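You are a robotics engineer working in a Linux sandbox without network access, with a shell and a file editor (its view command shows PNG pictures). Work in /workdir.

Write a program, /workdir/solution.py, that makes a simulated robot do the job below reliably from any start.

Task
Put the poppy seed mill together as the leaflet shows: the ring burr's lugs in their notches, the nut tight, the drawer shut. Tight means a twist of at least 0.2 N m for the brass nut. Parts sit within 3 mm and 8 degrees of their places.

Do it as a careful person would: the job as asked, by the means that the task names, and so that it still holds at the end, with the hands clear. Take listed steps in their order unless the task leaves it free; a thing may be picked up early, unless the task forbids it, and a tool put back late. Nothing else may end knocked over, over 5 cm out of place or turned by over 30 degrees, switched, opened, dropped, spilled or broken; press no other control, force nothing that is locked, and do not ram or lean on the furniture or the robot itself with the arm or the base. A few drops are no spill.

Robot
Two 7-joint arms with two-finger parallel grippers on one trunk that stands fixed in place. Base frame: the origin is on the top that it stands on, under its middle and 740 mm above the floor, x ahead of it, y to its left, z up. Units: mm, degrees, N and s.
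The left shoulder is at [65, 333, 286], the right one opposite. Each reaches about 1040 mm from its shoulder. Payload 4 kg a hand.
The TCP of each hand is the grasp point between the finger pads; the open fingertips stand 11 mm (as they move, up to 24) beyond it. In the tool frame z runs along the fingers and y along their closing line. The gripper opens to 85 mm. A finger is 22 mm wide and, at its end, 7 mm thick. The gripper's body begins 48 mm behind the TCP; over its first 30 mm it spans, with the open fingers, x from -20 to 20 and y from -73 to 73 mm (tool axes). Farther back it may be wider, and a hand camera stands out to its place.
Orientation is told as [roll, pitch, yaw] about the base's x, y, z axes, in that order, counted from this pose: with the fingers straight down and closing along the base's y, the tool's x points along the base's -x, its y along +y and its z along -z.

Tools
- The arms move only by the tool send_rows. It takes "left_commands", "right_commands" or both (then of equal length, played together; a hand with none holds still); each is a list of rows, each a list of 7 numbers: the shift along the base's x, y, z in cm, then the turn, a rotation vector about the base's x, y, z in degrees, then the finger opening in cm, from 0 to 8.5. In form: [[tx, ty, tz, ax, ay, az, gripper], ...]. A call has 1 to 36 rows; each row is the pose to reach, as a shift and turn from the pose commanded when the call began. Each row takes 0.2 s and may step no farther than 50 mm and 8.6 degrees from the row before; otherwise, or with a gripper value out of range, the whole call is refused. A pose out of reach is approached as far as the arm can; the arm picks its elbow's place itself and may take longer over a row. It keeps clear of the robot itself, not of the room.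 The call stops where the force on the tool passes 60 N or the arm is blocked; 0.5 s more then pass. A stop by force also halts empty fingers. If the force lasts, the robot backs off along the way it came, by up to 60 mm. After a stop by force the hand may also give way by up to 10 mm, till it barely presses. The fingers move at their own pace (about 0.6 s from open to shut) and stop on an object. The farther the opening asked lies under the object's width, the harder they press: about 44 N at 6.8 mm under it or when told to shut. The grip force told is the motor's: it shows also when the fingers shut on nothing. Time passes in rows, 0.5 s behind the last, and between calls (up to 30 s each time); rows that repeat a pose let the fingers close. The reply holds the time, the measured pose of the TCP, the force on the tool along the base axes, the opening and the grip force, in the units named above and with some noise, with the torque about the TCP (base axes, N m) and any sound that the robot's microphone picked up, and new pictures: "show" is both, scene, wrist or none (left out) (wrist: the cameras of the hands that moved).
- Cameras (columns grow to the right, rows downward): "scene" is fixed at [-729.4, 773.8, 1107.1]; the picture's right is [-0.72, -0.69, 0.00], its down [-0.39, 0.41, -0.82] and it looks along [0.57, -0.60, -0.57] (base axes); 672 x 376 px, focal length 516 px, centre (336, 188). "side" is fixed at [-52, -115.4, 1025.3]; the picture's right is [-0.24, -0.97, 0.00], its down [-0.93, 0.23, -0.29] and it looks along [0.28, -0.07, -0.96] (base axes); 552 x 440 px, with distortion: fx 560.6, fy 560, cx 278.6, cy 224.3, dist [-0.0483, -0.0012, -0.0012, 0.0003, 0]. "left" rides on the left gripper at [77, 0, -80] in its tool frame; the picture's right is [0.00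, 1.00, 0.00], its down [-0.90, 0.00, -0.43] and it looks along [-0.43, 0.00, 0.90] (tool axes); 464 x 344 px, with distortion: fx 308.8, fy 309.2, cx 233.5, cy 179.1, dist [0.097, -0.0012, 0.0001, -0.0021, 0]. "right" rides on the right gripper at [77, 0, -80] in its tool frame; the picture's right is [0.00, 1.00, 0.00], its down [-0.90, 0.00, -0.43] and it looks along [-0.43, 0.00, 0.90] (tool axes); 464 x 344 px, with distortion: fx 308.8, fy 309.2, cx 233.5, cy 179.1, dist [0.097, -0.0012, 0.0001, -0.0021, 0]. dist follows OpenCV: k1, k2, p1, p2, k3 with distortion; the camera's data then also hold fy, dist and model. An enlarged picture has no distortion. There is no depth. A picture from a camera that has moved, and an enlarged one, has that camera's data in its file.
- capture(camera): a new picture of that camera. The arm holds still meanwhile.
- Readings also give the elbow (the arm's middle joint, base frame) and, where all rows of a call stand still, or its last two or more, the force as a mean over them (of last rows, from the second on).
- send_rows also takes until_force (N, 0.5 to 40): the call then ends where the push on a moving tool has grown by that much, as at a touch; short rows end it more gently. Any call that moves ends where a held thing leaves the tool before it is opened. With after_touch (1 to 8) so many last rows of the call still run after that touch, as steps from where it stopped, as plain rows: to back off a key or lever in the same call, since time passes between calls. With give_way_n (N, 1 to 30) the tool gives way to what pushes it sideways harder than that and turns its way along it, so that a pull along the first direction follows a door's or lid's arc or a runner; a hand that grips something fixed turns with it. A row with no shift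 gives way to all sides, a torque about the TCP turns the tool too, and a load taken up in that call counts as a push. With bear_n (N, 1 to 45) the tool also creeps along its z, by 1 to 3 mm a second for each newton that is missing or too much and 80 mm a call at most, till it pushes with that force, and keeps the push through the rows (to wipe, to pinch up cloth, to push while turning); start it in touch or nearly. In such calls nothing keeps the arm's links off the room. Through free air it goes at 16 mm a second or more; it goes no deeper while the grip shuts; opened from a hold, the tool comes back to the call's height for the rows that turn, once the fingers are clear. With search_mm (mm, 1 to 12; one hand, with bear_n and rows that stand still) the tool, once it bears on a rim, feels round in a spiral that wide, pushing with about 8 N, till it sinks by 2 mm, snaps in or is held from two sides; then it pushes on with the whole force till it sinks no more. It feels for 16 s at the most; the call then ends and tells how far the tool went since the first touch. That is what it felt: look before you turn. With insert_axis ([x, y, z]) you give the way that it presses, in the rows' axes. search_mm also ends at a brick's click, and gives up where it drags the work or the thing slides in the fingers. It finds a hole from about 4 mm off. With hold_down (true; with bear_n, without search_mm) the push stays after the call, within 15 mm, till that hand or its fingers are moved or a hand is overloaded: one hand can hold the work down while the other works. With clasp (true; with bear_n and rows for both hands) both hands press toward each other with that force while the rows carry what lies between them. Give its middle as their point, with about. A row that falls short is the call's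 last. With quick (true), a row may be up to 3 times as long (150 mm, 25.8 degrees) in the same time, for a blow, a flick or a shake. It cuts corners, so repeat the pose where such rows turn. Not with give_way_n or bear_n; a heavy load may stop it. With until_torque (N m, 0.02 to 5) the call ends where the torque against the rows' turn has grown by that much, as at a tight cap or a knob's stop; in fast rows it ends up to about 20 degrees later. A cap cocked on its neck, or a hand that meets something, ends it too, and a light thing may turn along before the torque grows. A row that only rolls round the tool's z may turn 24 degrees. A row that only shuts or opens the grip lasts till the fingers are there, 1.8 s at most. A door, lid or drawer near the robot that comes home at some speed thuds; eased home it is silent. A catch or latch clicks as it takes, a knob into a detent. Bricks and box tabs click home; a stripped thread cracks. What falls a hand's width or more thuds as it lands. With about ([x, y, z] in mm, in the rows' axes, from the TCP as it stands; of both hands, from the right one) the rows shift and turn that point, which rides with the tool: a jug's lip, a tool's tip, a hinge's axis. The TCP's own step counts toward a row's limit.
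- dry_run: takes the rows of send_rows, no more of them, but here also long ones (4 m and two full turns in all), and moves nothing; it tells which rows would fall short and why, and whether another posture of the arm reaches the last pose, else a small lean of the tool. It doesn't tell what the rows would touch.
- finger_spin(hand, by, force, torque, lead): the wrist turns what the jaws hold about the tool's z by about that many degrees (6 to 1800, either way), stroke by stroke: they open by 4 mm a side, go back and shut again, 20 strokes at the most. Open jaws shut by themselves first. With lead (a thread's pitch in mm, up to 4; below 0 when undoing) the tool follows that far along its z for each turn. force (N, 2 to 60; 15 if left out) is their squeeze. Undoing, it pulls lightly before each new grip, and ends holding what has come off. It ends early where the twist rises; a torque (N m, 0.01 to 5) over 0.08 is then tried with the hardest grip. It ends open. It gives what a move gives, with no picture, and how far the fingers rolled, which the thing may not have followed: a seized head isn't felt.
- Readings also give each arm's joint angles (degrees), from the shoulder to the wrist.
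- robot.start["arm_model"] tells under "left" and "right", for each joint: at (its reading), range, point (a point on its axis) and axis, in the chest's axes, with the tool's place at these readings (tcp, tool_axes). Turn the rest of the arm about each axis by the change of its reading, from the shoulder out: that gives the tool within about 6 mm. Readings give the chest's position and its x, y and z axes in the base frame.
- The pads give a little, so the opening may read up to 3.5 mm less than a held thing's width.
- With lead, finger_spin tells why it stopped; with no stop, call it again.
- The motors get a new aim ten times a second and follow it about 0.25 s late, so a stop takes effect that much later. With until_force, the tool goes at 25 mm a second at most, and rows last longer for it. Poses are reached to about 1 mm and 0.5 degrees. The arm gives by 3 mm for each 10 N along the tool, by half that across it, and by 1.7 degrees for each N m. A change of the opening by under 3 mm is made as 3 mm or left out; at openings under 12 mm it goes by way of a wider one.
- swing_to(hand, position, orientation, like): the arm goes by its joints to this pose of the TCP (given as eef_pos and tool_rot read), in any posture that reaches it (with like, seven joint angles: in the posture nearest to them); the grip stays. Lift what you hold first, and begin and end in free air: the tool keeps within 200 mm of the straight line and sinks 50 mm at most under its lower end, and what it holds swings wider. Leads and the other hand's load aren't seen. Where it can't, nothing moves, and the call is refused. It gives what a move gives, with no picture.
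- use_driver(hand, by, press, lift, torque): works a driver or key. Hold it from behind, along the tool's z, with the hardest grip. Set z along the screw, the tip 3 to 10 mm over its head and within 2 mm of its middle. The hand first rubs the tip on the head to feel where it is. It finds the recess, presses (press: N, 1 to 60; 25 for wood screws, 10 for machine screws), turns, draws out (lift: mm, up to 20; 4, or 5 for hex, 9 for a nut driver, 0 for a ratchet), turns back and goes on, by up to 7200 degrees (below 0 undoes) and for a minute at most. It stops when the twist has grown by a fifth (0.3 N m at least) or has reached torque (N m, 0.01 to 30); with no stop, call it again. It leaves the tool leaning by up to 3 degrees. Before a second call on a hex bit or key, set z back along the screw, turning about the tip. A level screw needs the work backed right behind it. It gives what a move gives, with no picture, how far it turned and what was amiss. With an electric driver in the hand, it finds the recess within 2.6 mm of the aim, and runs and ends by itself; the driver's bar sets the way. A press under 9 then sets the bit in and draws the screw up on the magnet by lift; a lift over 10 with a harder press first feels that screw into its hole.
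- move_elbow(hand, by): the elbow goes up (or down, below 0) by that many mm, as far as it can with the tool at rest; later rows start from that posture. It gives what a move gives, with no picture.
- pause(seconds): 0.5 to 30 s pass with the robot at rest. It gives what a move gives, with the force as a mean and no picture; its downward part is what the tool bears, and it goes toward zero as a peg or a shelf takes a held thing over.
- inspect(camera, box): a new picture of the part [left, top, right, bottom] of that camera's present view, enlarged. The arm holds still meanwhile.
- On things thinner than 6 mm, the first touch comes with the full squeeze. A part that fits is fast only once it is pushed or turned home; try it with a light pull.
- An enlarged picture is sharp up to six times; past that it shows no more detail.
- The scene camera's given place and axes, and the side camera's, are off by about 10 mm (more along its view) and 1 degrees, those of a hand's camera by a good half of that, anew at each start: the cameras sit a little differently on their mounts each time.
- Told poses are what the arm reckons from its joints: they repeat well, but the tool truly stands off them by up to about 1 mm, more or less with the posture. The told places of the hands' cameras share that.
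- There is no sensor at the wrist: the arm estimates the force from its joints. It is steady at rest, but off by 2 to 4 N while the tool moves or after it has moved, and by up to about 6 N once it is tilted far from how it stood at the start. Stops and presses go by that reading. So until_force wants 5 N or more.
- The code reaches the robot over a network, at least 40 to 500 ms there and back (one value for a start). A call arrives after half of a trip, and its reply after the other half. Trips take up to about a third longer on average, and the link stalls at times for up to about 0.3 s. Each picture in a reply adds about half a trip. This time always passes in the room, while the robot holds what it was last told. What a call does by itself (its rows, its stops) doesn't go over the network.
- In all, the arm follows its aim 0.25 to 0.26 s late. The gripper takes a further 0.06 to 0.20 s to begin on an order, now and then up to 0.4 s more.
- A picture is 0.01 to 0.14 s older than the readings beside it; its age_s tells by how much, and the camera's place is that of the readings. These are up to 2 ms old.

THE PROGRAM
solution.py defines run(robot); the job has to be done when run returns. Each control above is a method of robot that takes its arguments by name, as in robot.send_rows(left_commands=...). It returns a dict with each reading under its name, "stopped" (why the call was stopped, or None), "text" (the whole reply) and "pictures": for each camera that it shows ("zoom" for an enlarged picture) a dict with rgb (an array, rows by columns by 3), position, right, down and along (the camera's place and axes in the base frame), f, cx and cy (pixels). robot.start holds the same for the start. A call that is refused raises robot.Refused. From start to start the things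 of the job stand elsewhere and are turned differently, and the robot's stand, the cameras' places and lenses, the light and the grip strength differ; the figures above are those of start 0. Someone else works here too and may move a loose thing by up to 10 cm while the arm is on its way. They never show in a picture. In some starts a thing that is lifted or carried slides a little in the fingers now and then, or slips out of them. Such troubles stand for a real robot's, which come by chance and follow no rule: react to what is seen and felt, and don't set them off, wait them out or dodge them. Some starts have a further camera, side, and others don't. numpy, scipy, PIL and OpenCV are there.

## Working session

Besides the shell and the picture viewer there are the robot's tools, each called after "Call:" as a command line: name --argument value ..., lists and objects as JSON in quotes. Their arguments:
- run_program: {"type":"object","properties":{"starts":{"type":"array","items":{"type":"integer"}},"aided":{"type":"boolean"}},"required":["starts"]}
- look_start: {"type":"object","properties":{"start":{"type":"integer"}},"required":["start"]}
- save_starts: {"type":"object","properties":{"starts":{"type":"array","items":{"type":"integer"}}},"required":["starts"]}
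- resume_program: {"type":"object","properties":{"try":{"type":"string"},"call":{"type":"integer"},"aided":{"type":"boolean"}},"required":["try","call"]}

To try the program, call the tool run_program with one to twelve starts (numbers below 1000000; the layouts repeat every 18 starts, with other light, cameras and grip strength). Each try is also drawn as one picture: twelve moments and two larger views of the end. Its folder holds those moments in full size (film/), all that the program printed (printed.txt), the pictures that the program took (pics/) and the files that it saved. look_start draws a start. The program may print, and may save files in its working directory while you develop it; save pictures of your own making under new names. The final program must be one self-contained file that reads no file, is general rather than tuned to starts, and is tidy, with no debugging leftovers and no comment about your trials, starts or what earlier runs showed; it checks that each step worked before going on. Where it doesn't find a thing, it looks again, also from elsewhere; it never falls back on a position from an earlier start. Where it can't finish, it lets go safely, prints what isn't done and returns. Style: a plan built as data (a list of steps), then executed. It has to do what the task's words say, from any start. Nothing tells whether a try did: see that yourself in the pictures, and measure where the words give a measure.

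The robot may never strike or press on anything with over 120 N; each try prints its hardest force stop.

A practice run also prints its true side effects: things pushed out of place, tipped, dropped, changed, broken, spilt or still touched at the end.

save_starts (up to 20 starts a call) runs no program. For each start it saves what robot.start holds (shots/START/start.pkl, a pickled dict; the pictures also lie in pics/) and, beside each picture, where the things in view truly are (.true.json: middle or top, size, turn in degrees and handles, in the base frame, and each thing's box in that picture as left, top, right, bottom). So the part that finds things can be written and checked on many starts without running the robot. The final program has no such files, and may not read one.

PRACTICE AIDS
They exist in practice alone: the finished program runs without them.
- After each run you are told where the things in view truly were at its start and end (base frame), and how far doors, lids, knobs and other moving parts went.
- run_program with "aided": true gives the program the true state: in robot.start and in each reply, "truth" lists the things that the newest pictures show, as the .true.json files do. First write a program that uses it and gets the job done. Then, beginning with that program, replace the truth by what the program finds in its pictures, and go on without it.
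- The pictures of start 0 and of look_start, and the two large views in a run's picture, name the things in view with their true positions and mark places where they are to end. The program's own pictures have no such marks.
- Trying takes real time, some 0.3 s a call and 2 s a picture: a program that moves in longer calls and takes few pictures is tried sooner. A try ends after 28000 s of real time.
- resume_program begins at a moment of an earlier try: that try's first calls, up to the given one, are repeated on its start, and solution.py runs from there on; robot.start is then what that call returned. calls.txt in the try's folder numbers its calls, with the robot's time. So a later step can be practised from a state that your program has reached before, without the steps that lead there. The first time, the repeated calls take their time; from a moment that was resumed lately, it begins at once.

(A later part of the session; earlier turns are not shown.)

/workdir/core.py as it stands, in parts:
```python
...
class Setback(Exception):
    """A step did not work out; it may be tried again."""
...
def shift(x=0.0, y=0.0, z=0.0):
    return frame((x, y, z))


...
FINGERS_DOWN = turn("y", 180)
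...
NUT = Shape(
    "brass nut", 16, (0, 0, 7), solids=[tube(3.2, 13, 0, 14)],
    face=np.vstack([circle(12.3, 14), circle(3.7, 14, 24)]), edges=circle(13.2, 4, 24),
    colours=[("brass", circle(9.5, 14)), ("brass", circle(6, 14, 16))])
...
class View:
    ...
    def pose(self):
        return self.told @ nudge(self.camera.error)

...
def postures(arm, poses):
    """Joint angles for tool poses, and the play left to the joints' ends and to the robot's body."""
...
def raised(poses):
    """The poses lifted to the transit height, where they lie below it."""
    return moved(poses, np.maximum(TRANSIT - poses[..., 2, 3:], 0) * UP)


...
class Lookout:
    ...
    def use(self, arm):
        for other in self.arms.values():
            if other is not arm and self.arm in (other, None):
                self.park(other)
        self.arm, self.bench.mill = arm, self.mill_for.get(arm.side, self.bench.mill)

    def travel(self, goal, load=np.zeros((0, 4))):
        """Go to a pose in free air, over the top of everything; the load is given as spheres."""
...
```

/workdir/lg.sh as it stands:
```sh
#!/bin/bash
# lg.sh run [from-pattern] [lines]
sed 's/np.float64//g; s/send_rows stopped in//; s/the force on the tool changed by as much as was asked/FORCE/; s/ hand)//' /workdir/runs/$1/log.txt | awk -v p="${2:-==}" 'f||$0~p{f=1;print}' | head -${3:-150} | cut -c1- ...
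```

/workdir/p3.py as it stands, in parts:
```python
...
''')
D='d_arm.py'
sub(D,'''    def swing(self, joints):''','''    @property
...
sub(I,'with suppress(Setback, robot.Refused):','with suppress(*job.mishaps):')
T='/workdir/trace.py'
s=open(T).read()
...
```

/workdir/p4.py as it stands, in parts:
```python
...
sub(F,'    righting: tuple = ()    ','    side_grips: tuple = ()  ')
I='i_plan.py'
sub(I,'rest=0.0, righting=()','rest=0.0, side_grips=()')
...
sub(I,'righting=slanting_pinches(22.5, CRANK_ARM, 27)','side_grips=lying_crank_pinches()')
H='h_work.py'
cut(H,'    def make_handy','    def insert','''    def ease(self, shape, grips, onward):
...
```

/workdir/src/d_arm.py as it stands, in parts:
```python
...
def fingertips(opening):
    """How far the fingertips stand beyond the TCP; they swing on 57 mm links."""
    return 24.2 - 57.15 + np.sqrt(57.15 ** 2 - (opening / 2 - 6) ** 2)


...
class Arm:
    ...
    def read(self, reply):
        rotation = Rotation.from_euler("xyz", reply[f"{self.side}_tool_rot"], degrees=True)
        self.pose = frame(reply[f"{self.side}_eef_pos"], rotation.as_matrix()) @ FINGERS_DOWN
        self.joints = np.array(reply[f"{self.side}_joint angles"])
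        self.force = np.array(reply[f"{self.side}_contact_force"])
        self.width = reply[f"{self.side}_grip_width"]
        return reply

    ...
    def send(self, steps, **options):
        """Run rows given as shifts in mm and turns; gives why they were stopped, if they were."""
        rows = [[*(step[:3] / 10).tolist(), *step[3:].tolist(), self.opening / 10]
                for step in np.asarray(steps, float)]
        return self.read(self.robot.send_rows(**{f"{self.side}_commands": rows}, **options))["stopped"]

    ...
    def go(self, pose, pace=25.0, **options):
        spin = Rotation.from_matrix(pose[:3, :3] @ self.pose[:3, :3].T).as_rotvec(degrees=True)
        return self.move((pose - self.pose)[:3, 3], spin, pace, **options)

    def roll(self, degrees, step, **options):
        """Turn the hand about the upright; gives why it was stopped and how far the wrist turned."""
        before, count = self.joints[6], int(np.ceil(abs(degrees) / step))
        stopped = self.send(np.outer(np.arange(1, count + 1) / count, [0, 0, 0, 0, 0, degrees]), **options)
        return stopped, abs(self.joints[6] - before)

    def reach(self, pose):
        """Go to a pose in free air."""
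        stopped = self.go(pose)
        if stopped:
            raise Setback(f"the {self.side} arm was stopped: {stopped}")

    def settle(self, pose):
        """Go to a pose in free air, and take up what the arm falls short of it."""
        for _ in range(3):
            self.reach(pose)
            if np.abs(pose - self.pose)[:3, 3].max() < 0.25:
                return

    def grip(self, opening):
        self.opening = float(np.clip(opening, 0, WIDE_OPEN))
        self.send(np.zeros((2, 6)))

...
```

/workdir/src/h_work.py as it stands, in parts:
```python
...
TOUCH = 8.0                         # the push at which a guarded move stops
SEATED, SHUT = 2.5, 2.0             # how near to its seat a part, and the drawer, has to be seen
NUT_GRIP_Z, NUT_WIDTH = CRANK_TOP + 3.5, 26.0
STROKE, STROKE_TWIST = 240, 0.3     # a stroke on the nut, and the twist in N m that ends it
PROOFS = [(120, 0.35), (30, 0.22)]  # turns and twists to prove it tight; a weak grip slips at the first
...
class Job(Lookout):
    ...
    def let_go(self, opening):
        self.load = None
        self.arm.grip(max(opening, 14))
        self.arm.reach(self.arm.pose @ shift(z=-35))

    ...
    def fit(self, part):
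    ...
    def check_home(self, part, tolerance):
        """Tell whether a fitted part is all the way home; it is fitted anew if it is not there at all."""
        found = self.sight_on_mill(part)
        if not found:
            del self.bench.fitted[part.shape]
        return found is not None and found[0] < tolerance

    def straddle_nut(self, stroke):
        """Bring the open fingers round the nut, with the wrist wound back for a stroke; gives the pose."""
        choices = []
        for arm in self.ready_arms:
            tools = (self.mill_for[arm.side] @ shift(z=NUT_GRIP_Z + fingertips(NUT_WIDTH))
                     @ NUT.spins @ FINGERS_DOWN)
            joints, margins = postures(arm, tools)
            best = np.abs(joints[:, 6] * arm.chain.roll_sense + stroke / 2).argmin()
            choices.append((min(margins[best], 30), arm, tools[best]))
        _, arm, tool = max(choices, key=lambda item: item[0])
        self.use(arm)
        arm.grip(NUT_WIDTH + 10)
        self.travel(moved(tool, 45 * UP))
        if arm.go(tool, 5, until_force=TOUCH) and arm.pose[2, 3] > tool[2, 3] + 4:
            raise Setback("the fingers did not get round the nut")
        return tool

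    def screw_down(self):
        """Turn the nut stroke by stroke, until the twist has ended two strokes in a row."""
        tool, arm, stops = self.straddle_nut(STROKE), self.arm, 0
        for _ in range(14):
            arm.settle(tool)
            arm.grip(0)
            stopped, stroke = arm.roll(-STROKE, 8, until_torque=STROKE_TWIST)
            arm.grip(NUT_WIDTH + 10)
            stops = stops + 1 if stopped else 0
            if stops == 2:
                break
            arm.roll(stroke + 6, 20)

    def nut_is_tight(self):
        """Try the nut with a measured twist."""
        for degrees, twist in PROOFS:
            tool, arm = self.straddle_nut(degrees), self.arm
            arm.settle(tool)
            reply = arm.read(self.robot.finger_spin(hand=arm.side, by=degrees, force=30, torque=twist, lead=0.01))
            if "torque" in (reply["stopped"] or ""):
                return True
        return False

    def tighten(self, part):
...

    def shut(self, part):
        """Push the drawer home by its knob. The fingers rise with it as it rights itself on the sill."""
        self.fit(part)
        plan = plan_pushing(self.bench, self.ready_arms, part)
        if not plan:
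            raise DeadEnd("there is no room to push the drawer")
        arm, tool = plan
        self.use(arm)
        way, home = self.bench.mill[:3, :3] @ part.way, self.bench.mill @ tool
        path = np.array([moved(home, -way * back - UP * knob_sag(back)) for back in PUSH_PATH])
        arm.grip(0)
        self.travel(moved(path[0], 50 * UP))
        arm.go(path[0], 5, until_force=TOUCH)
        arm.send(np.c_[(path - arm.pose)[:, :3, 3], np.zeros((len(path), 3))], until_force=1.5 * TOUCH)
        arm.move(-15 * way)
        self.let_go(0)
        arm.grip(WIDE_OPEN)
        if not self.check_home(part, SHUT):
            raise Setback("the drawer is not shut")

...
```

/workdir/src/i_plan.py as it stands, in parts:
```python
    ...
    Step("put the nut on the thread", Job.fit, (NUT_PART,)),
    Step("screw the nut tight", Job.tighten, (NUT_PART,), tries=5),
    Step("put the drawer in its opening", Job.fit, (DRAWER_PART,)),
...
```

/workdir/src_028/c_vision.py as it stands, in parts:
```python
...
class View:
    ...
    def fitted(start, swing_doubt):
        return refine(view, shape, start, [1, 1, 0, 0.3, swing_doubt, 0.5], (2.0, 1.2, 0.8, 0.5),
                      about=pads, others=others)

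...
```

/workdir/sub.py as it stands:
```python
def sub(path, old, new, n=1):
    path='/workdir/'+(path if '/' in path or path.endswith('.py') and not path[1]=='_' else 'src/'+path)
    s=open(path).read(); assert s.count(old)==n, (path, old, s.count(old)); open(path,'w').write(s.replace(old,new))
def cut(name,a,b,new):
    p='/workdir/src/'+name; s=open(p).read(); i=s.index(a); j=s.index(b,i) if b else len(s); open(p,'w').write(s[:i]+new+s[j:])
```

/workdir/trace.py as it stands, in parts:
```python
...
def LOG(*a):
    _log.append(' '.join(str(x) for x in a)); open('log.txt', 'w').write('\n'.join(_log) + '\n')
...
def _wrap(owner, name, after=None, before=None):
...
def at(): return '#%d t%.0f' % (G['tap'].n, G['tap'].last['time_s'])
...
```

```bash
cd /workdir; ./lg.sh 029_start187 '==' 140 | sed 's/; the command.*//' | grep -vE '^  mill' | cut -c1-135
```

```text
== #356 t755 put the crank on the shaft's hexagon cpu 1
take #356 t755 crank left cost 0.0 lean 0
  detect 000_l seed drawer None
  detect 000_l crank None
  detect 000_l brass nut ([141.1, -210.3, -0.0, 0.0], 0.91)
  detect 001_l crank None
!! #361 t768 put the crank on the shaft's hexagon: the crank is gone from its place
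  along 002_l crank [-0.2, -0.2, 142.4, 0.4, 0.5, -89.7] 0.0
  detect 003_l crank None
  tipped 003_l crank ([232.8, -275.3, 11.0, -81.0, 2.6, -114.6], 0.81)
take #371 t794 crank right cost 5.5 lean 42
  detect 004_r brass nut None
  push 005_r crank [-0.6, 0.2, -0.0] 0.88
  push 006_r crank [-2.5, -0.3, -0.1] 0.86
  slide 007_r crank [0.5, 0.1, -0.0, 0.2, 0.0, -0.2] 0.92 w 22.4
  taken #385 t832 w 22.4 23.8 in hand [-2.1, -0.1, -2.4, -0.1, 0.6, 0.1]
  feel #389 t848 left [-0.1, -0.5, -1.7] part [-99.7, 104.0, -2.2, 0.2, 0.0, 59.9] F [-3.1, 0.7, 7.7]
set down #391 t852 1
take #391 t852 crank right cost 0.4 lean 0
  detect 008_r seed drawer ([453.1, -91.6, -0.0, -179.8], 0.45)
  detect 008_r crank ([322.8, -40.8, 0.0, 60.3], 0.91)
  detect 009_r crank ([322.8, -40.7, 0.0, 60.4], 0.92)
  push 010_r crank [-0.5, -0.2, 0.1] 0.96
  slide 011_r crank [0.4, -0.0, 0.0, 0.0, -0.0, 0.0] 0.95 w 22.4
  taken #404 t878 w 22.4 23.3 in hand [0.5, -0.2, 0.3, -0.1, -0.4, -0.0]
  slide 012_r crank [0.0, -0.6, 0.0, -0.0, 0.0, 0.1] 0.95 w 22.4
  feel #408 t892 left [0.3, -0.0, 0.0] part [-0.3, 0.1, 164.0, -0.0, 0.1, -89.9] F [-0.9, -0.6, 0.5]
  feel #412 t896 left [0.1, 0.5, -0.3] part [-0.1, -0.4, 143.3, -0.0, 0.2, -89.9] F [0.6, 0.6, 0.3]
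  slide 013_r crank [-0.3, -0.9, 0.0, 0.0, -0.0, 0.2] 0.95 w 22.4
    #418  row 6 (right: FORCE
  feel #418 t902 left [0.1, 0.3, -3.3] part [0.1, 0.4, 128.0, 0.3, 0.0, -90.0] F [-0.8, 0.5, 3.9]
  along 015_r crank [0.2, 0.1, 129.0, 0.7, 1.4, -91.7] 0.9
== #423 t919 put the nut on the thread cpu 27
take #423 t919 brass nut left cost 0.5 lean 0
  detect 016_l seed drawer None
  detect 016_l brass nut ([141.5, -209.9, 0.0, 0.0], 0.92)
  detect 017_l brass nut ([141.6, -209.8, 0.0, 0.0], 0.91)
  push 018_l brass nut [0.2, -1.0, 0.0] 0.94
  slide 019_l brass nut [-0.2, -0.0, -0.0, 0.0, -0.0, 0.0] 0.95 w 26.9
  taken #438 t950 w 26.9 23.8 in hand [-0.7, -0.5, 0.1, -0.3, -0.4, 0.0]
  slide 020_l brass nut [0.1, 0.1, -0.0, 0.0, -0.0, 0.0] 0.91 w 26.9
  feel #442 t958 left [0.8, 0.3, 0.7] part [-1.0, -0.2, 163.3, -0.3, 0.0, -134.8] F [-0.2, 1.2, 0.8]
  feel #446 t962 left [-0.1, -0.5, 0.8] part [-0.0, 0.5, 157.2, -0.2, 0.0, -134.8] F [0.2, -0.9, -0.6]
  slide 021_l brass nut [0.2, 0.0, -0.0, 0.0, -0.0, 0.0] 0.89 w 26.9
  feel #452 t968 left [0.2, 0.3, -3.1] part [0.5, -0.5, 146.0, 0.4, 0.0, -134.8] F [0.1, -0.2, 4.6]
  along 023_l brass nut [0.1, -0.5, 145.9, -0.0, 1.2, 0.1] 0.82
== #457 t975 screw the nut tight cpu 31
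  roll #466 t995 215 False w 25.9 J [-53.0, 102.4]
  roll #473 t1012 218 False w 25.9 J [14.6, 134.2]
  roll #480 t1030 219 False w 25.9 J [22.1, 138.1]
    #487  row 4 (left: the torque grew by the amount asked
  roll #487 t1041 21 True w 25.9 J [72.2, -57.6]
    #493  row 7 (left: the torque grew by the amount asked
  roll #493 t1050 44 True w 26.2 J [70.6, -35.0]
    #502 finger_spin fingers rolled: 120.0 | strokes: 2
    #511 finger_spin fingers rolled: 30.0 | strokes: 1
  along 024_l brass nut [0.4, -0.6, 143.2, -0.6, -0.0, 0.1] 0.78
!! #514 t1100 screw the nut tight: the nut is not tight
  roll #525 t1123 215 False w 26.2 J [-51.7, 102.9]
  roll #532 t1140 216 False w 25.9 J [7.7, 131.0]
  roll #539 t1158 219 False w 25.9 J [20.9, 137.2]
  roll #546 t1175 222 False w 25.9 J [33.1, 143.3]
  roll #553 t1192 222 False w 25.9 J [35.8, 144.2]
    #560  row 4 (left: the torque grew by the amount asked
  roll #560 t1204 23 True w 25.9 J [77.7, -54.6]
    #567  row 5 (left: the torque grew by the amount asked
  roll #567 t1212 31 True w 26.9 J [77.6, -46.9]
    #578 finger_spin fingers rolled: 120.0 | strokes: 2
    #587 finger_spin fingers rolled: 2.0 | strokes: 2 | stopped: the twist at the wrist rose to the torque asked for
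  along 025_l brass nut [0.3, -0.4, 139.9, -0.4, 0.1, 0.0] 0.82
== #590 t1272 put the drawer in its opening cpu 33
take #590 t1272 seed drawer left cost 1.3 lean 12
  detect 026_l seed drawer ([226.8, -9.6, -0.0, -132.1], 0.92)
  detect 027_l seed drawer ([226.8, -9.6, -0.0, -132.0], 0.93)
  push 028_l seed drawer [0.3, -0.6, 0.0] 0.79
  slide 029_l seed drawer [0.1, 0.7, 0.0, 0.0, 0.0, -0.0] 0.76 w 57.9
  taken #603 t1293 w 57.9 23.7 in hand [0.6, -0.6, 0.1, -0.3, 0.1, 0.2]
    #605 swing_to heard: thud | stopped (left: the held thing left the tool
!! #605 t1300 put the drawer in its opening: the left arm was stopped: stopped (left: the held thing left the tool
  along 030_l seed drawer [-46.6, 0.3, 7.9, 0.1, -9.7, 0.1] 0.0
  detect 031_l seed drawer ([249.1, -45.1, 0.0, 164.8], 0.96)
take #617 t1319 seed drawer left cost 1.1 lean 12
  detect 032_l seed drawer ([249.8, -44.8, -0.0, 164.9], 0.92)
  detect 033_l seed drawer ([249.7, -44.8, -0.0, 164.9], 0.91)
  push 034_l seed drawer [-0.1, -0.0, 0.2] 0.82
  slide 035_l seed drawer [0.3, -0.1, -0.0, -0.0, -0.0, -0.1] 0.8 w 57.9
  taken #631 t1343 w 57.9 24.2 in hand [-0.4, -0.6, -0.3, -0.1, -0.0, 0.0]
  slide 036_l seed drawer [0.4, 1.0, 0.0, -0.0, 0.0, 0.1] 0.85 w 57.9
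  feel #636 t1364 left [-0.5, -0.1, 0.4] part [-151.5, 0.4, 9.1, 0.1, 0.0, -0.3] F [-0.5, -0.4, -3.1]
  feel #640 t1368 left [0.4, 0.5, -0.6] part [-145.4, -0.5, 10.2, 0.0, 0.1, 0.2] F [-1.7, 0.2, -0.9]
  slide 037_l seed drawer [0.1, 0.8, -0.0, -0.0, 0.0, 0.1] 0.89 w 57.9
  feel #646 t1374 left [-0.1, -0.2, 0.2] part [-113.7, 0.3, 9.2, 0.3, -0.2, 0.1] F [-1.3, -0.1, -2.3]
  along 039_l seed drawer [-113.4, 0.6, -0.3, -0.2, -7.2, -0.4] 0.89
== #652 t1393 push the drawer shut cpu 53
  along 040_l seed drawer [-49.8, 0.4, 7.5, -0.1, -0.2, 0.3] 0.79
!! #666 t1448 The mill is put together.
end #669 t1466 cpu 59
```

View /workdir/runs/029_start187/film.png

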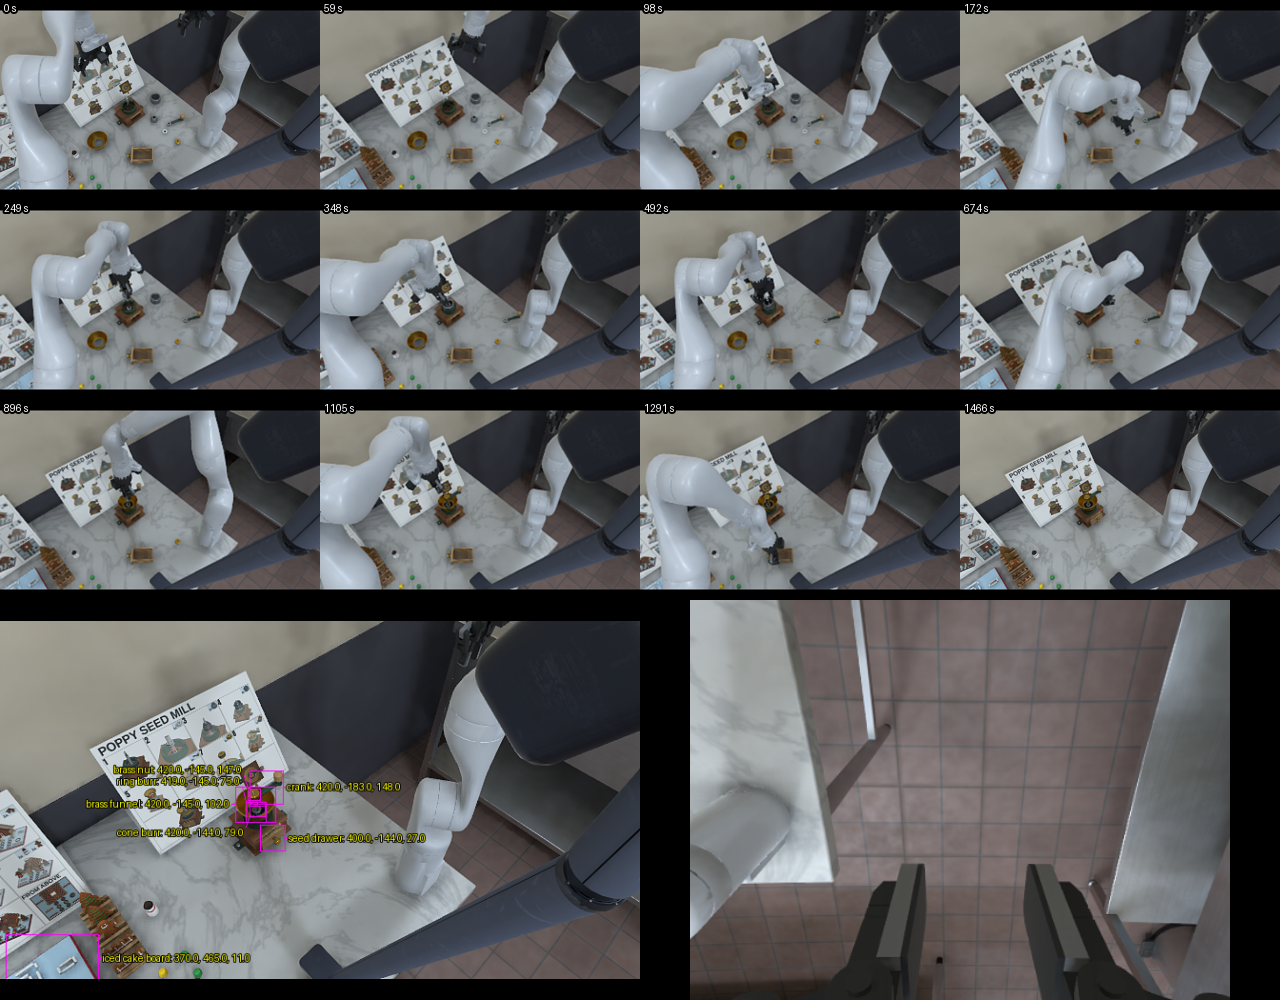

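```bash
cd /workdir && cat > p5.py <<'E'
from sub import sub,cut
H='h_work.py'
cut(H,'    def straddle_nut','    def shut','''    def straddle_nut(self, stroke):
        """Bring the open fingers round the nut, with the wrist wound back for a stroke."""
        choices = []
        for arm in self.ready_arms:
            tools = (self.mill_for[arm.side] @ shift(z=NUT_GRIP_Z + fingertips(NUT_WIDTH))
                     @ NUT.spins @ FINGERS_DOWN)
            joints, margins = postures(arm, tools)
            best = np.abs(joints[:, 6] * arm.chain.roll_sense + stroke / 2).argmin()
            choices.append((min(margins[best], 30), arm, tools[best]))
        _, arm, tool = max(choices, key=lambda item: item[0])
        self.use(arm)
        self.travel(raised(tool))
        if abs(arm.width - NUT_WIDTH - 10) > 3:
            arm.grip(NUT_WIDTH + 10)
        arm.go(tool, 5, until_force=TOUCH)
        if arm.pose[2, 3] > tool[2, 3] + 4:
            raise Setback("the fingers did not get round the nut")
        arm.settle(tool)
        return arm

    def turn_nut(self):
        """Give the nut one stroke; tells whether a rising twist ended it."""
        arm = self.straddle_nut(STROKE)
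        arm.grip(0)
        if arm.width < NUT_WIDTH - 5:
            del self.bench.fitted[NUT]
            self.let_go(NUT_WIDTH + 10)
            raise Setback("the nut is not on the thread")
        stopped = arm.send(np.outer(np.linspace(0, 1, 31)[1:], [0, 0, 0, 0, 0, -STROKE]), until_torque=STROKE_TWIST)
        arm.grip(NUT_WIDTH + 10)
        return bool(stopped)

    def nut_is_tight(self):
        """Try the nut with a measured twist."""
        for degrees, twist in PROOFS:
            arm = self.straddle_nut(degrees)
            reply = arm.read(self.robot.finger_spin(hand=arm.side, by=degrees, force=30, torque=twist, lead=0.01))
            if "torque" in (reply["stopped"] or ""):
                return True
        return False

    def tighten(self, part):
        self.fit(part)
        tight = any((self.turn_nut() or turned >= THREAD_TURN) and self.nut_is_tight()
                    for turned in range(STROKE, 2 * THREAD_TURN, STROKE))
        if not (self.check_home(part, SEATED) and tight):
            raise Setback("the nut is not tight")

''')
sub(H,'STROKE, STROKE_TWIST = 240, 0.3     #','THREAD_TURN = 6 * 360               # from the start of the thread to the nut\'s seat\nSTROKE, STROKE_TWIST = 240, 0.35    #')
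cut('d_arm.py','    def roll(','    def reach(','')
sub('i_plan.py','tries=5),','tries=4),')
s=open('/workdir/trace.py').read()
import re
s=re.sub(r"    _wrap\(Arm, 'roll'.*\n","    _wrap(Job, 'turn_nut', lambda r, b, job: LOG('  roll', at(), r, 'J', job.arm.joints[[2, 6]].tolist()))\n",s)
open('/workdir/trace.py','w').write(s)
E
python3 p5.py && ./b.sh
```

```text
(no output)
```

Call:
run_program --starts '[360,361,362,363,364,365,366,367,368,369,370,371]'

```text
start 360: the program ran to its end; ended at 1217 s after 516 calls; force stops 0; side effects: none; picture: runs/030_start360/film.png
truly, at the start (base frame, mm): thrust washer middle [379.0, -335.0, 4.0], turned -123.0 degrees; cone burr middle [280.0, -238.0, 13.0], turned -98.0 degrees; ring burr middle [193.0, -147.0, 17.0], turned -103.0 degrees; brass funnel middle [252.0, 70.0, 20.0], turned 27.0 degrees; crank middle [192.0, -341.0, 21.0], turned -68.0 degrees; seed drawer middle [126.0, 41.0, 19.0], turned -173.0 degrees; brass nut middle [221.0, -59.0, 7.0], turned 55.0 degrees; leaflet middle [537.0, -134.0, 133.0], turned -90.0 degrees
truly, at the end (base frame, mm): thrust washer middle [320.0, -145.0, 62.0], turned -113.0 degrees; cone burr middle [321.0, -145.0, 79.0], turned -88.0 degrees; ring burr middle [320.0, -144.0, 75.0], turned -91.0 degrees; brass funnel middle [321.0, -145.0, 102.0], turned -4.0 degrees; crank middle [320.0, -183.0, 148.0], turned -91.0 degrees; seed drawer middle [300.0, -145.0, 27.0], turned -90.0 degrees; brass nut middle [320.0, -145.0, 147.0], turned 25.0 degrees; gingerbread wall middle [314.0, 705.0, 40.0], turned -90.0 degrees; leaflet middle [534.0, 465.0, 133.0], turned -90.0 degrees; iced cake board middle [270.0, 465.0, 11.0], turned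 -90.0 degrees; biscuit rack middle [335.0, 705.0, 10.0], turned -90.0 degrees
#186 t396 set the funnel on the ring burr: the brass funnel has slid in the fingers
#422 t959 put the drawer in its opening: the seed drawer has slid in the fingers
#453 t1047 put the drawer in its opening: the seed drawer slipped out of the fingers
#513 t1200 The mill is put together.

start 361: the program ran to its end; ended at 930 s after 411 calls; force stops 0; side effects: none; picture: runs/030_start361/film.png
truly, at the start (base frame, mm): thrust washer middle [323.0, -367.0, 4.0], turned -26.0 degrees; cone burr middle [352.0, -312.0, 13.0], turned 93.0 degrees; ring burr middle [271.0, -165.0, 17.0], turned 0.0 degrees; brass funnel middle [448.0, 78.0, 20.0], turned 79.0 degrees; crank middle [151.0, -161.0, 21.0], turned -136.0 degrees; seed drawer middle [245.0, 3.0, 19.0], turned -23.0 degrees; brass nut middle [411.0, -249.0, 7.0], turned 21.0 degrees; leaflet middle [634.0, -179.0, 133.0], turned -90.0 degrees; sugar snowman middle [410.0, 175.0, 24.0], turned -90.0 degrees; green gumdrop middle [275.0, 176.0, 9.0], turned -90.0 degrees; gingerbread tree middle [460.0, 265.0, 50.0], turned -90.0 degrees; gingerbread tree middle [502.0, 265.0, 50.0], turned -90.0 degrees; gingerbread fence middle [376.0, 265.0, 29.0], turned -90.0 degrees
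truly, at the end (base frame, mm): thrust washer middle [420.0, -145.0, 62.0], turned -8.0 degrees; cone burr middle [420.0, -145.0, 79.0], turned 110.0 degrees; ring burr middle [419.0, -145.0, 75.0], turned 90.0 degrees; brass funnel middle [420.0, -145.0, 102.0], turned 64.0 degrees; crank middle [419.0, -183.0, 148.0], turned -92.0 degrees; seed drawer middle [400.0, -145.0, 27.0], turned -90.0 degrees; brass nut middle [420.0, -145.0, 147.0], turned 59.0 degrees; iced cake board middle [370.0, 465.0, 11.0], turned -90.0 degrees
#408 t912 The mill is put together.

start 362: the program ran to its end; ended at 908 s after 414 calls; force stops 0; side effects: none; picture: runs/030_start362/film.png
truly, at the start (base frame, mm): thrust washer middle [281.0, -293.0, 4.0], turned -115.0 degrees; cone burr middle [315.0, -144.0, 13.0], turned 155.0 degrees; ring burr middle [177.0, -185.0, 17.0], turned -178.0 degrees; brass funnel middle [414.0, 43.0, 20.0], turned -31.0 degrees; crank middle [404.0, -291.0, 21.0], turned 126.0 degrees; seed drawer middle [136.0, -24.0, 19.0], turned 63.0 degrees; brass nut middle [298.0, -54.0, 7.0], turned 84.0 degrees; leaflet middle [631.0, -113.0, 133.0], turned -91.0 degrees; sugar snowman middle [410.0, 175.0, 24.0], turned -90.0 degrees; gingerbread tree middle [502.0, 265.0, 50.0], turned -90.0 degrees; gingerbread tree middle [460.0, 265.0, 50.0], turned -90.0 degrees; gingerbread man middle [418.0, 265.0, 44.0], turned -90.0 degrees; biscuit rack middle [418.0, 265.0, 10.0], turned -90.0 degrees; gingerbread fence middle [376.0, 265.0, 29.0], turned -90.0 degrees
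truly, at the end (base frame, mm): thrust washer middle [420.0, -145.0, 62.0], turned -95.0 degrees; cone burr middle [420.0, -145.0, 79.0], turned 174.0 degrees; ring burr middle [419.0, -145.0, 75.0], turned -90.0 degrees; brass funnel middle [420.0, -145.0, 102.0], turned -33.0 degrees; crank middle [419.0, -183.0, 148.0], turned -92.0 degrees; seed drawer middle [400.0, -144.0, 27.0], turned -90.0 degrees; brass nut middle [420.0, -145.0, 147.0], turned 43.0 degrees; iced cake board middle [370.0, 465.0, 11.0], turned -90.0 degrees
#411 t891 The mill is put together.

start 363: the program ran to its end; ended at 992 s after 454 calls; force stops 0; side effects: none; picture: runs/030_start363/film.png
truly, at the start (base frame, mm): thrust washer middle [160.0, -401.0, 4.0], turned 147.0 degrees; cone burr middle [381.0, -421.0, 13.0], turned 156.0 degrees; ring burr middle [425.0, -338.0, 17.0], turned 103.0 degrees; brass funnel middle [388.0, -18.0, 20.0], turned -112.0 degrees; crank middle [230.0, -243.0, 21.0], turned -12.0 degrees; seed drawer middle [225.0, -13.0, 19.0], turned -120.0 degrees; brass nut middle [214.0, -326.0, 7.0], turned 131.0 degrees; leaflet middle [581.0, -223.0, 133.0], turned -88.0 degrees; sugar snowman middle [360.0, 125.0, 24.0], turned -90.0 degrees; gingerbread tree middle [452.0, 215.0, 50.0], turned -90.0 degrees; gingerbread tree middle [410.0, 215.0, 50.0], turned -90.0 degrees
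truly, at the end (base frame, mm): thrust washer middle [370.0, -195.0, 62.0], turned -173.0 degrees; cone burr middle [370.0, -195.0, 79.0], turned -157.0 degrees; ring burr middle [369.0, -195.0, 75.0], turned 90.0 degrees; brass funnel middle [370.0, -195.0, 102.0], turned 130.0 degrees; crank middle [369.0, -233.0, 148.0], turned -91.0 degrees; seed drawer middle [350.0, -196.0, 27.0], turned -90.0 degrees; brass nut middle [370.0, -195.0, 147.0], turned 120.0 degrees; iced cake board middle [320.0, 415.0, 11.0], turned -90.0 degrees; leaflet middle [584.0, 415.0, 133.0], turned -90.0 degrees
#180 t348 set the funnel on the ring burr: the brass funnel has slid in the fingers
#248 t459 put the crank on the shaft's hexagon: the crank has slid in the fingers
#451 t974 The mill is put together.

start 364: the program ran to its end; ended at 946 s after 384 calls; force stops 0; side effects: none; picture: runs/030_start364/film.png
truly, at the start (base frame, mm): thrust washer middle [205.0, -295.0, 4.0], turned -94.0 degrees; cone burr middle [214.0, -231.0, 13.0], turned 33.0 degrees; ring burr middle [345.0, -289.0, 17.0], turned 102.0 degrees; brass funnel middle [316.0, 23.0, 20.0], turned 62.0 degrees; crank middle [26.0, -121.0, 21.0], turned 139.0 degrees; seed drawer middle [123.0, 47.0, 19.0], turned -20.0 degrees; brass nut middle [193.0, -343.0, 7.0], turned 73.0 degrees; leaflet middle [532.0, -163.0, 133.0], turned -91.0 degrees
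truly, at the end (base frame, mm): thrust washer middle [320.0, -145.0, 62.0], turned -84.0 degrees; cone burr middle [320.0, -145.0, 79.0], turned 47.0 degrees; ring burr middle [320.0, -145.0, 75.0], turned 91.0 degrees; brass funnel middle [320.0, -145.0, 102.0], turned 32.0 degrees; crank middle [320.0, -183.0, 148.0], turned -91.0 degrees; seed drawer middle [300.0, -145.0, 27.0], turned -90.0 degrees; brass nut middle [320.0, -145.0, 147.0], turned 65.0 degrees; gingerbread wall middle [314.0, 705.0, 40.0], turned -90.0 degrees; leaflet middle [534.0, 465.0, 133.0], turned -90.0 degrees; iced cake board middle [270.0, 465.0, 11.0], turned -90.0 degrees; biscuit rack middle [335.0, 705.0, 10.0], turned -90.0 degrees; gingerbread roof middle [165.0, 672.0, 10.0], turned -90.0 degrees
#381 t927 The mill is put together.

start 365: the program ran to its end; ended at 1076 s after 522 calls; force stops 0; side effects: none; picture: runs/030_start365/film.png
truly, at the start (base frame, mm): thrust washer middle [361.0, -215.0, 4.0], turned 128.0 degrees; cone burr middle [282.0, -344.0, 13.0], turned 54.0 degrees; ring burr middle [175.0, -310.0, 17.0], turned -162.0 degrees; brass funnel middle [316.0, 83.0, 20.0], turned -90.0 degrees; crank middle [447.0, -303.0, 21.0], turned -138.0 degrees; seed drawer middle [161.0, -63.0, 19.0], turned -161.0 degrees; brass nut middle [495.0, -177.0, 7.0], turned 133.0 degrees; leaflet middle [630.0, -69.0, 133.0], turned -91.0 degrees; sugar snowman middle [410.0, 175.0, 24.0], turned -90.0 degrees; gingerbread tree middle [460.0, 265.0, 50.0], turned -90.0 degrees
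truly, at the end (base frame, mm): thrust washer middle [420.0, -144.0, 62.0], turned 138.0 degrees; cone burr middle [420.0, -145.0, 79.0], turned 66.0 degrees; ring burr middle [421.0, -145.0, 75.0], turned -90.0 degrees; brass funnel middle [421.0, -144.0, 102.0], turned -106.0 degrees; crank middle [420.0, -184.0, 145.0], turned -90.0 degrees; seed drawer middle [161.0, -63.0, 19.0], turned -161.0 degrees; brass nut middle [495.0, -177.0, 7.0], turned 133.0 degrees; gingerbread roof middle [265.0, 672.0, 10.0], turned -90.0 degrees; iced cake board middle [370.0, 465.0, 11.0], turned -90.0 degrees
#173 t343 set the funnel on the ring burr: the fingers shut on something else than the brass funnel
#253 t485 put the nut on the thread: there is no room to grasp the brass nut
#269 t509 put the nut on the thread: there is no room to grasp the brass nut
#285 t547 put the nut on the thread: there is no room to grasp the brass nut
#311 t593 put the nut on the thread: there is no room to grasp the brass nut
#337 t652 put the nut on the thread: there is no room to grasp the brass nut
#363 t710 put the nut on the thread: there is no room to grasp the brass nut
#389 t768 put the nut on the thread: there is no room to grasp the brass nut
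#415 t826 put the nut on the thread: there is no room to grasp the brass nut
#441 t885 put the nut on the thread: there is no room to grasp the brass nut
#467 t944 put the nut on the thread: there is no room to grasp the brass nut
#493 t1003 put the nut on the thread: there is no room to grasp the brass nut
#519 t1063 put the nut on the thread: there is no room to grasp the brass nut
#521 t1070 Not done: put the nut on the thread; screw the nut tight; put the drawer in its opening; push the drawer shut.

start 366: the program ran to its end; ended at 1090 s after 441 calls; force stops 0; side effects: none; picture: runs/030_start366/film.png
truly, at the start (base frame, mm): thrust washer middle [235.0, -525.0, 4.0], turned 7.0 degrees; cone burr middle [356.0, -435.0, 13.0], turned 16.0 degrees; ring burr middle [316.0, -536.0, 17.0], turned -11.0 degrees; brass funnel middle [333.0, -173.0, 20.0], turned 63.0 degrees; crank middle [245.0, -311.0, 21.0], turned -62.0 degrees; seed drawer middle [178.0, -443.0, 19.0], turned -91.0 degrees; brass nut middle [351.0, -325.0, 7.0], turned -136.0 degrees; gingerbread man middle [418.0, 65.0, 44.0], turned -90.0 degrees; sugar snowman middle [410.0, -25.0, 24.0], turned -90.0 degrees; gingerbread tree middle [460.0, 65.0, 50.0], turned -90.0 degrees; gingerbread fence middle [376.0, 65.0, 29.0], turned -90.0 degrees; gingerbread fence middle [334.0, 65.0, 29.0], turned -90.0 degrees; leaflet middle [602.0, -304.0, 133.0], turned -93.0 degrees; gingerbread tree middle [502.0, 65.0, 50.0], turned -90.0 degrees; green gumdrop middle [275.0, -24.0, 9.0], turned -90.0 degrees; yellow gumdrop middle [275.0, 28.0, 9.0], turned -90.0 degrees
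truly, at the end (base frame, mm): thrust washer middle [420.0, -345.0, 62.0], turned 46.0 degrees; cone burr middle [420.0, -345.0, 79.0], turned 16.0 degrees; ring burr middle [421.0, -345.0, 75.0], turned 89.0 degrees; brass funnel middle [421.0, -345.0, 102.0], turned 49.0 degrees; crank middle [419.0, -383.0, 148.0], turned -91.0 degrees; seed drawer middle [400.0, -344.0, 27.0], turned -90.0 degrees; brass nut middle [420.0, -345.0, 147.0], turned 170.0 degrees; gingerbread wall middle [414.0, 505.0, 40.0], turned -90.0 degrees; biscuit rack middle [435.0, 505.0, 10.0], turned -90.0 degrees
#362 t864 put the drawer in its opening: the fingers did not get round the seed drawer
#380 t920 put the drawer in its opening: the seed drawer stood elsewhere
#386 t946 put the drawer in its opening: the seed drawer stood elsewhere
#438 t1071 The mill is put together.

start 367: the program ran to its end; ended at 1028 s after 393 calls; force stops 0; side effects: none; picture: runs/030_start367/film.png
truly, at the start (base frame, mm): thrust washer middle [223.0, -206.0, 4.0], turned -66.0 degrees; cone burr middle [311.0, -215.0, 13.0], turned -96.0 degrees; ring burr middle [400.0, -306.0, 17.0], turned -49.0 degrees; brass funnel middle [392.0, 66.0, 20.0], turned -69.0 degrees; crank middle [227.0, -286.0, 21.0], turned -109.0 degrees; seed drawer middle [207.0, -33.0, 19.0], turned 138.0 degrees; brass nut middle [141.0, -211.0, 7.0], turned -143.0 degrees; leaflet middle [624.0, -125.0, 133.0], turned -91.0 degrees; sugar snowman middle [410.0, 175.0, 24.0], turned -90.0 degrees; gingerbread tree middle [502.0, 265.0, 50.0], turned -90.0 degrees; gingerbread tree middle [460.0, 265.0, 50.0], turned -90.0 degrees; gingerbread man middle [418.0, 265.0, 44.0], turned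 -90.0 degrees
truly, at the end (base frame, mm): thrust washer middle [420.0, -145.0, 62.0], turned -52.0 degrees; cone burr middle [420.0, -145.0, 79.0], turned -77.0 degrees; ring burr middle [419.0, -145.0, 75.0], turned -90.0 degrees; brass funnel middle [420.0, -146.0, 102.0], turned -85.0 degrees; crank middle [420.0, -183.0, 148.0], turned -91.0 degrees; seed drawer middle [400.0, -144.0, 27.0], turned -90.0 degrees; brass nut middle [420.0, -145.0, 147.0], turned -135.0 degrees; gingerbread wall middle [414.0, 705.0, 40.0], turned -90.0 degrees; gingerbread roof middle [265.0, 672.0, 10.0], turned -90.0 degrees; iced cake board middle [370.0, 465.0, 11.0], turned -90.0 degrees; biscuit rack middle [435.0, 705.0, 10.0], turned -90.0 degrees
#390 t1009 The mill is put together.

start 368: the program ran to its end; ended at 1028 s after 465 calls; force stops 0; side effects: none; picture: runs/030_start368/film.png
truly, at the start (base frame, mm): thrust washer middle [424.0, -304.0, 4.0], turned 169.0 degrees; cone burr middle [307.0, -256.0, 13.0], turned -136.0 degrees; ring burr middle [164.0, -297.0, 17.0], turned -171.0 degrees; brass funnel middle [399.0, 13.0, 20.0], turned -178.0 degrees; crank middle [317.0, -82.0, 21.0], turned -95.0 degrees; seed drawer middle [184.0, -181.0, 19.0], turned 76.0 degrees; brass nut middle [313.0, -321.0, 7.0], turned 169.0 degrees; leaflet middle [637.0, -128.0, 133.0], turned -89.0 degrees; sugar snowman middle [410.0, 175.0, 24.0], turned -90.0 degrees; gingerbread tree middle [502.0, 265.0, 50.0], turned -90.0 degrees; gingerbread tree middle [460.0, 265.0, 50.0], turned -90.0 degrees; gingerbread man middle [418.0, 265.0, 44.0], turned -90.0 degrees
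truly, at the end (base frame, mm): thrust washer middle [420.0, -145.0, 62.0], turned 158.0 degrees; cone burr middle [420.0, -145.0, 79.0], turned -119.0 degrees; ring burr middle [419.0, -145.0, 75.0], turned -90.0 degrees; brass funnel middle [419.0, -144.0, 102.0], turned -176.0 degrees; crank middle [419.0, -183.0, 148.0], turned -91.0 degrees; seed drawer middle [400.0, -144.0, 27.0], turned -90.0 degrees; brass nut middle [420.0, -145.0, 147.0], turned 161.0 degrees; gingerbread wall middle [414.0, 705.0, 40.0], turned -90.0 degrees; gingerbread roof middle [265.0, 672.0, 10.0], turned -90.0 degrees; iced cake board middle [370.0, 465.0, 11.0], turned -90.0 degrees; biscuit rack middle [435.0, 705.0, 10.0], turned -90.0 degrees
#230 t408 put the crank on the shaft's hexagon: the left arm was stopped: stopped (left hand): the held thing left the tool; the commanded pose is now the measured one
#462 t1010 The mill is put together.

start 369: the program ran to its end; ended at 987 s after 421 calls; force stops 0; side effects: none; picture: runs/030_start369/film.png
truly, at the start (base frame, mm): thrust washer middle [229.0, -336.0, 4.0], turned 50.0 degrees; cone burr middle [166.0, -295.0, 13.0], turned -102.0 degrees; ring burr middle [420.0, -304.0, 17.0], turned -83.0 degrees; brass funnel middle [454.0, 19.0, 20.0], turned 6.0 degrees; crank middle [319.0, -260.0, 21.0], turned 40.0 degrees; seed drawer middle [292.0, -89.0, 19.0], turned 113.0 degrees; brass nut middle [144.0, -117.0, 7.0], turned 31.0 degrees; leaflet middle [637.0, -163.0, 133.0], turned -89.0 degrees; sugar snowman middle [410.0, 175.0, 24.0], turned -90.0 degrees; gingerbread tree middle [460.0, 265.0, 50.0], turned -90.0 degrees; gingerbread tree middle [502.0, 265.0, 50.0],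 turned -90.0 degrees; gingerbread man middle [418.0, 265.0, 44.0], turned -90.0 degrees
truly, at the end (base frame, mm): thrust washer middle [420.0, -144.0, 62.0], turned 69.0 degrees; cone burr middle [420.0, -144.0, 79.0], turned -72.0 degrees; ring burr middle [420.0, -144.0, 75.0], turned -89.0 degrees; brass funnel middle [420.0, -145.0, 102.0], turned 23.0 degrees; crank middle [419.0, -183.0, 148.0], turned -91.0 degrees; seed drawer middle [400.0, -146.0, 27.0], turned -90.0 degrees; brass nut middle [420.0, -145.0, 147.0], turned 36.0 degrees; iced cake board middle [370.0, 465.0, 11.0], turned -90.0 degrees
#418 t969 The mill is put together.

start 370: the program ran to its end; ended at 1083 s after 502 calls; force stops 0; side effects: none; picture: runs/030_start370/film.png
truly, at the start (base frame, mm): thrust washer middle [111.0, -220.0, 4.0], turned 47.0 degrees; cone burr middle [359.0, -339.0, 13.0], turned -41.0 degrees; ring burr middle [311.0, -218.0, 17.0], turned -131.0 degrees; brass funnel middle [172.0, 61.0, 20.0], turned -100.0 degrees; crank middle [328.0, -92.0, 21.0], turned 108.0 degrees; seed drawer middle [302.0, 65.0, 19.0], turned -10.0 degrees; brass nut middle [159.0, -280.0, 7.0], turned -29.0 degrees; leaflet middle [615.0, -122.0, 133.0], turned -83.0 degrees; sugar snowman middle [410.0, 175.0, 24.0], turned -90.0 degrees
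truly, at the end (base frame, mm): thrust washer middle [420.0, -145.0, 62.0], turned 83.0 degrees; cone burr middle [420.0, -145.0, 79.0], turned -24.0 degrees; ring burr middle [420.0, -145.0, 75.0], turned 90.0 degrees; brass funnel middle [420.0, -146.0, 102.0], turned -69.0 degrees; crank middle [419.0, -183.0, 148.0], turned -92.0 degrees; seed drawer middle [400.0, -146.0, 27.0], turned -90.0 degrees; brass nut middle [420.0, -145.0, 147.0], turned -25.0 degrees; iced cake board middle [370.0, 465.0, 11.0], turned -90.0 degrees
#195 t355 set the ring burr's lugs in their notches: the ring burr does not go in
#445 t940 put the drawer in its opening: the seed drawer has slid in the fingers
#499 t1066 The mill is put together.

start 371: the program ran to its end; ended at 999 s after 407 calls; force stops 0; side effects: none; picture: runs/030_start371/film.png
truly, at the start (base frame, mm): thrust washer middle [124.0, -605.0, 4.0], turned -170.0 degrees; cone burr middle [343.0, -355.0, 13.0], turned -73.0 degrees; ring burr middle [258.0, -641.0, 17.0], turned 60.0 degrees; brass funnel middle [417.0, -244.0, 20.0], turned -140.0 degrees; crank middle [229.0, -534.0, 21.0], turned 149.0 degrees; seed drawer middle [199.0, -291.0, 19.0], turned 143.0 degrees; brass nut middle [295.0, -424.0, 7.0], turned -19.0 degrees; gingerbread tree middle [460.0, -35.0, 50.0], turned -90.0 degrees; gingerbread tree middle [502.0, -35.0, 50.0], turned -90.0 degrees; gingerbread man middle [418.0, -35.0, 44.0], turned -90.0 degrees; gingerbread fence middle [376.0, -35.0, 29.0], turned -90.0 degrees; sugar snowman middle [410.0, -125.0, 24.0], turned -90.0 degrees; biscuit rack middle [418.0, -35.0, 10.0], turned -90.0 degrees; gingerbread fence middle [334.0, -35.0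, 29.0], turned -90.0 degrees; leaflet middle [634.0, 165.0, 133.0], turned -90.0 degrees; yellow gumdrop middle [275.0, -72.0, 9.0], turned -90.0 degrees
truly, at the end (base frame, mm): thrust washer middle [420.0, -446.0, 62.0], turned -123.0 degrees; cone burr middle [420.0, -445.0, 79.0], turned -78.0 degrees; ring burr middle [420.0, -445.0, 75.0], turned 91.0 degrees; brass funnel middle [420.0, -446.0, 102.0], turned -155.0 degrees; crank middle [420.0, -483.0, 148.0], turned -91.0 degrees; seed drawer middle [400.0, -446.0, 27.0], turned -90.0 degrees; brass nut middle [420.0, -445.0, 147.0], turned -44.0 degrees; gingerbread wall middle [414.0, 405.0, 40.0], turned -90.0 degrees; gingerbread roof middle [265.0, 372.0, 10.0], turned -90.0 degrees; biscuit rack middle [435.0, 405.0, 10.0], turned -90.0 degrees
#384 t919 put the drawer in its opening: the seed drawer is not on its seat
#405 t988 The mill is put together.
```

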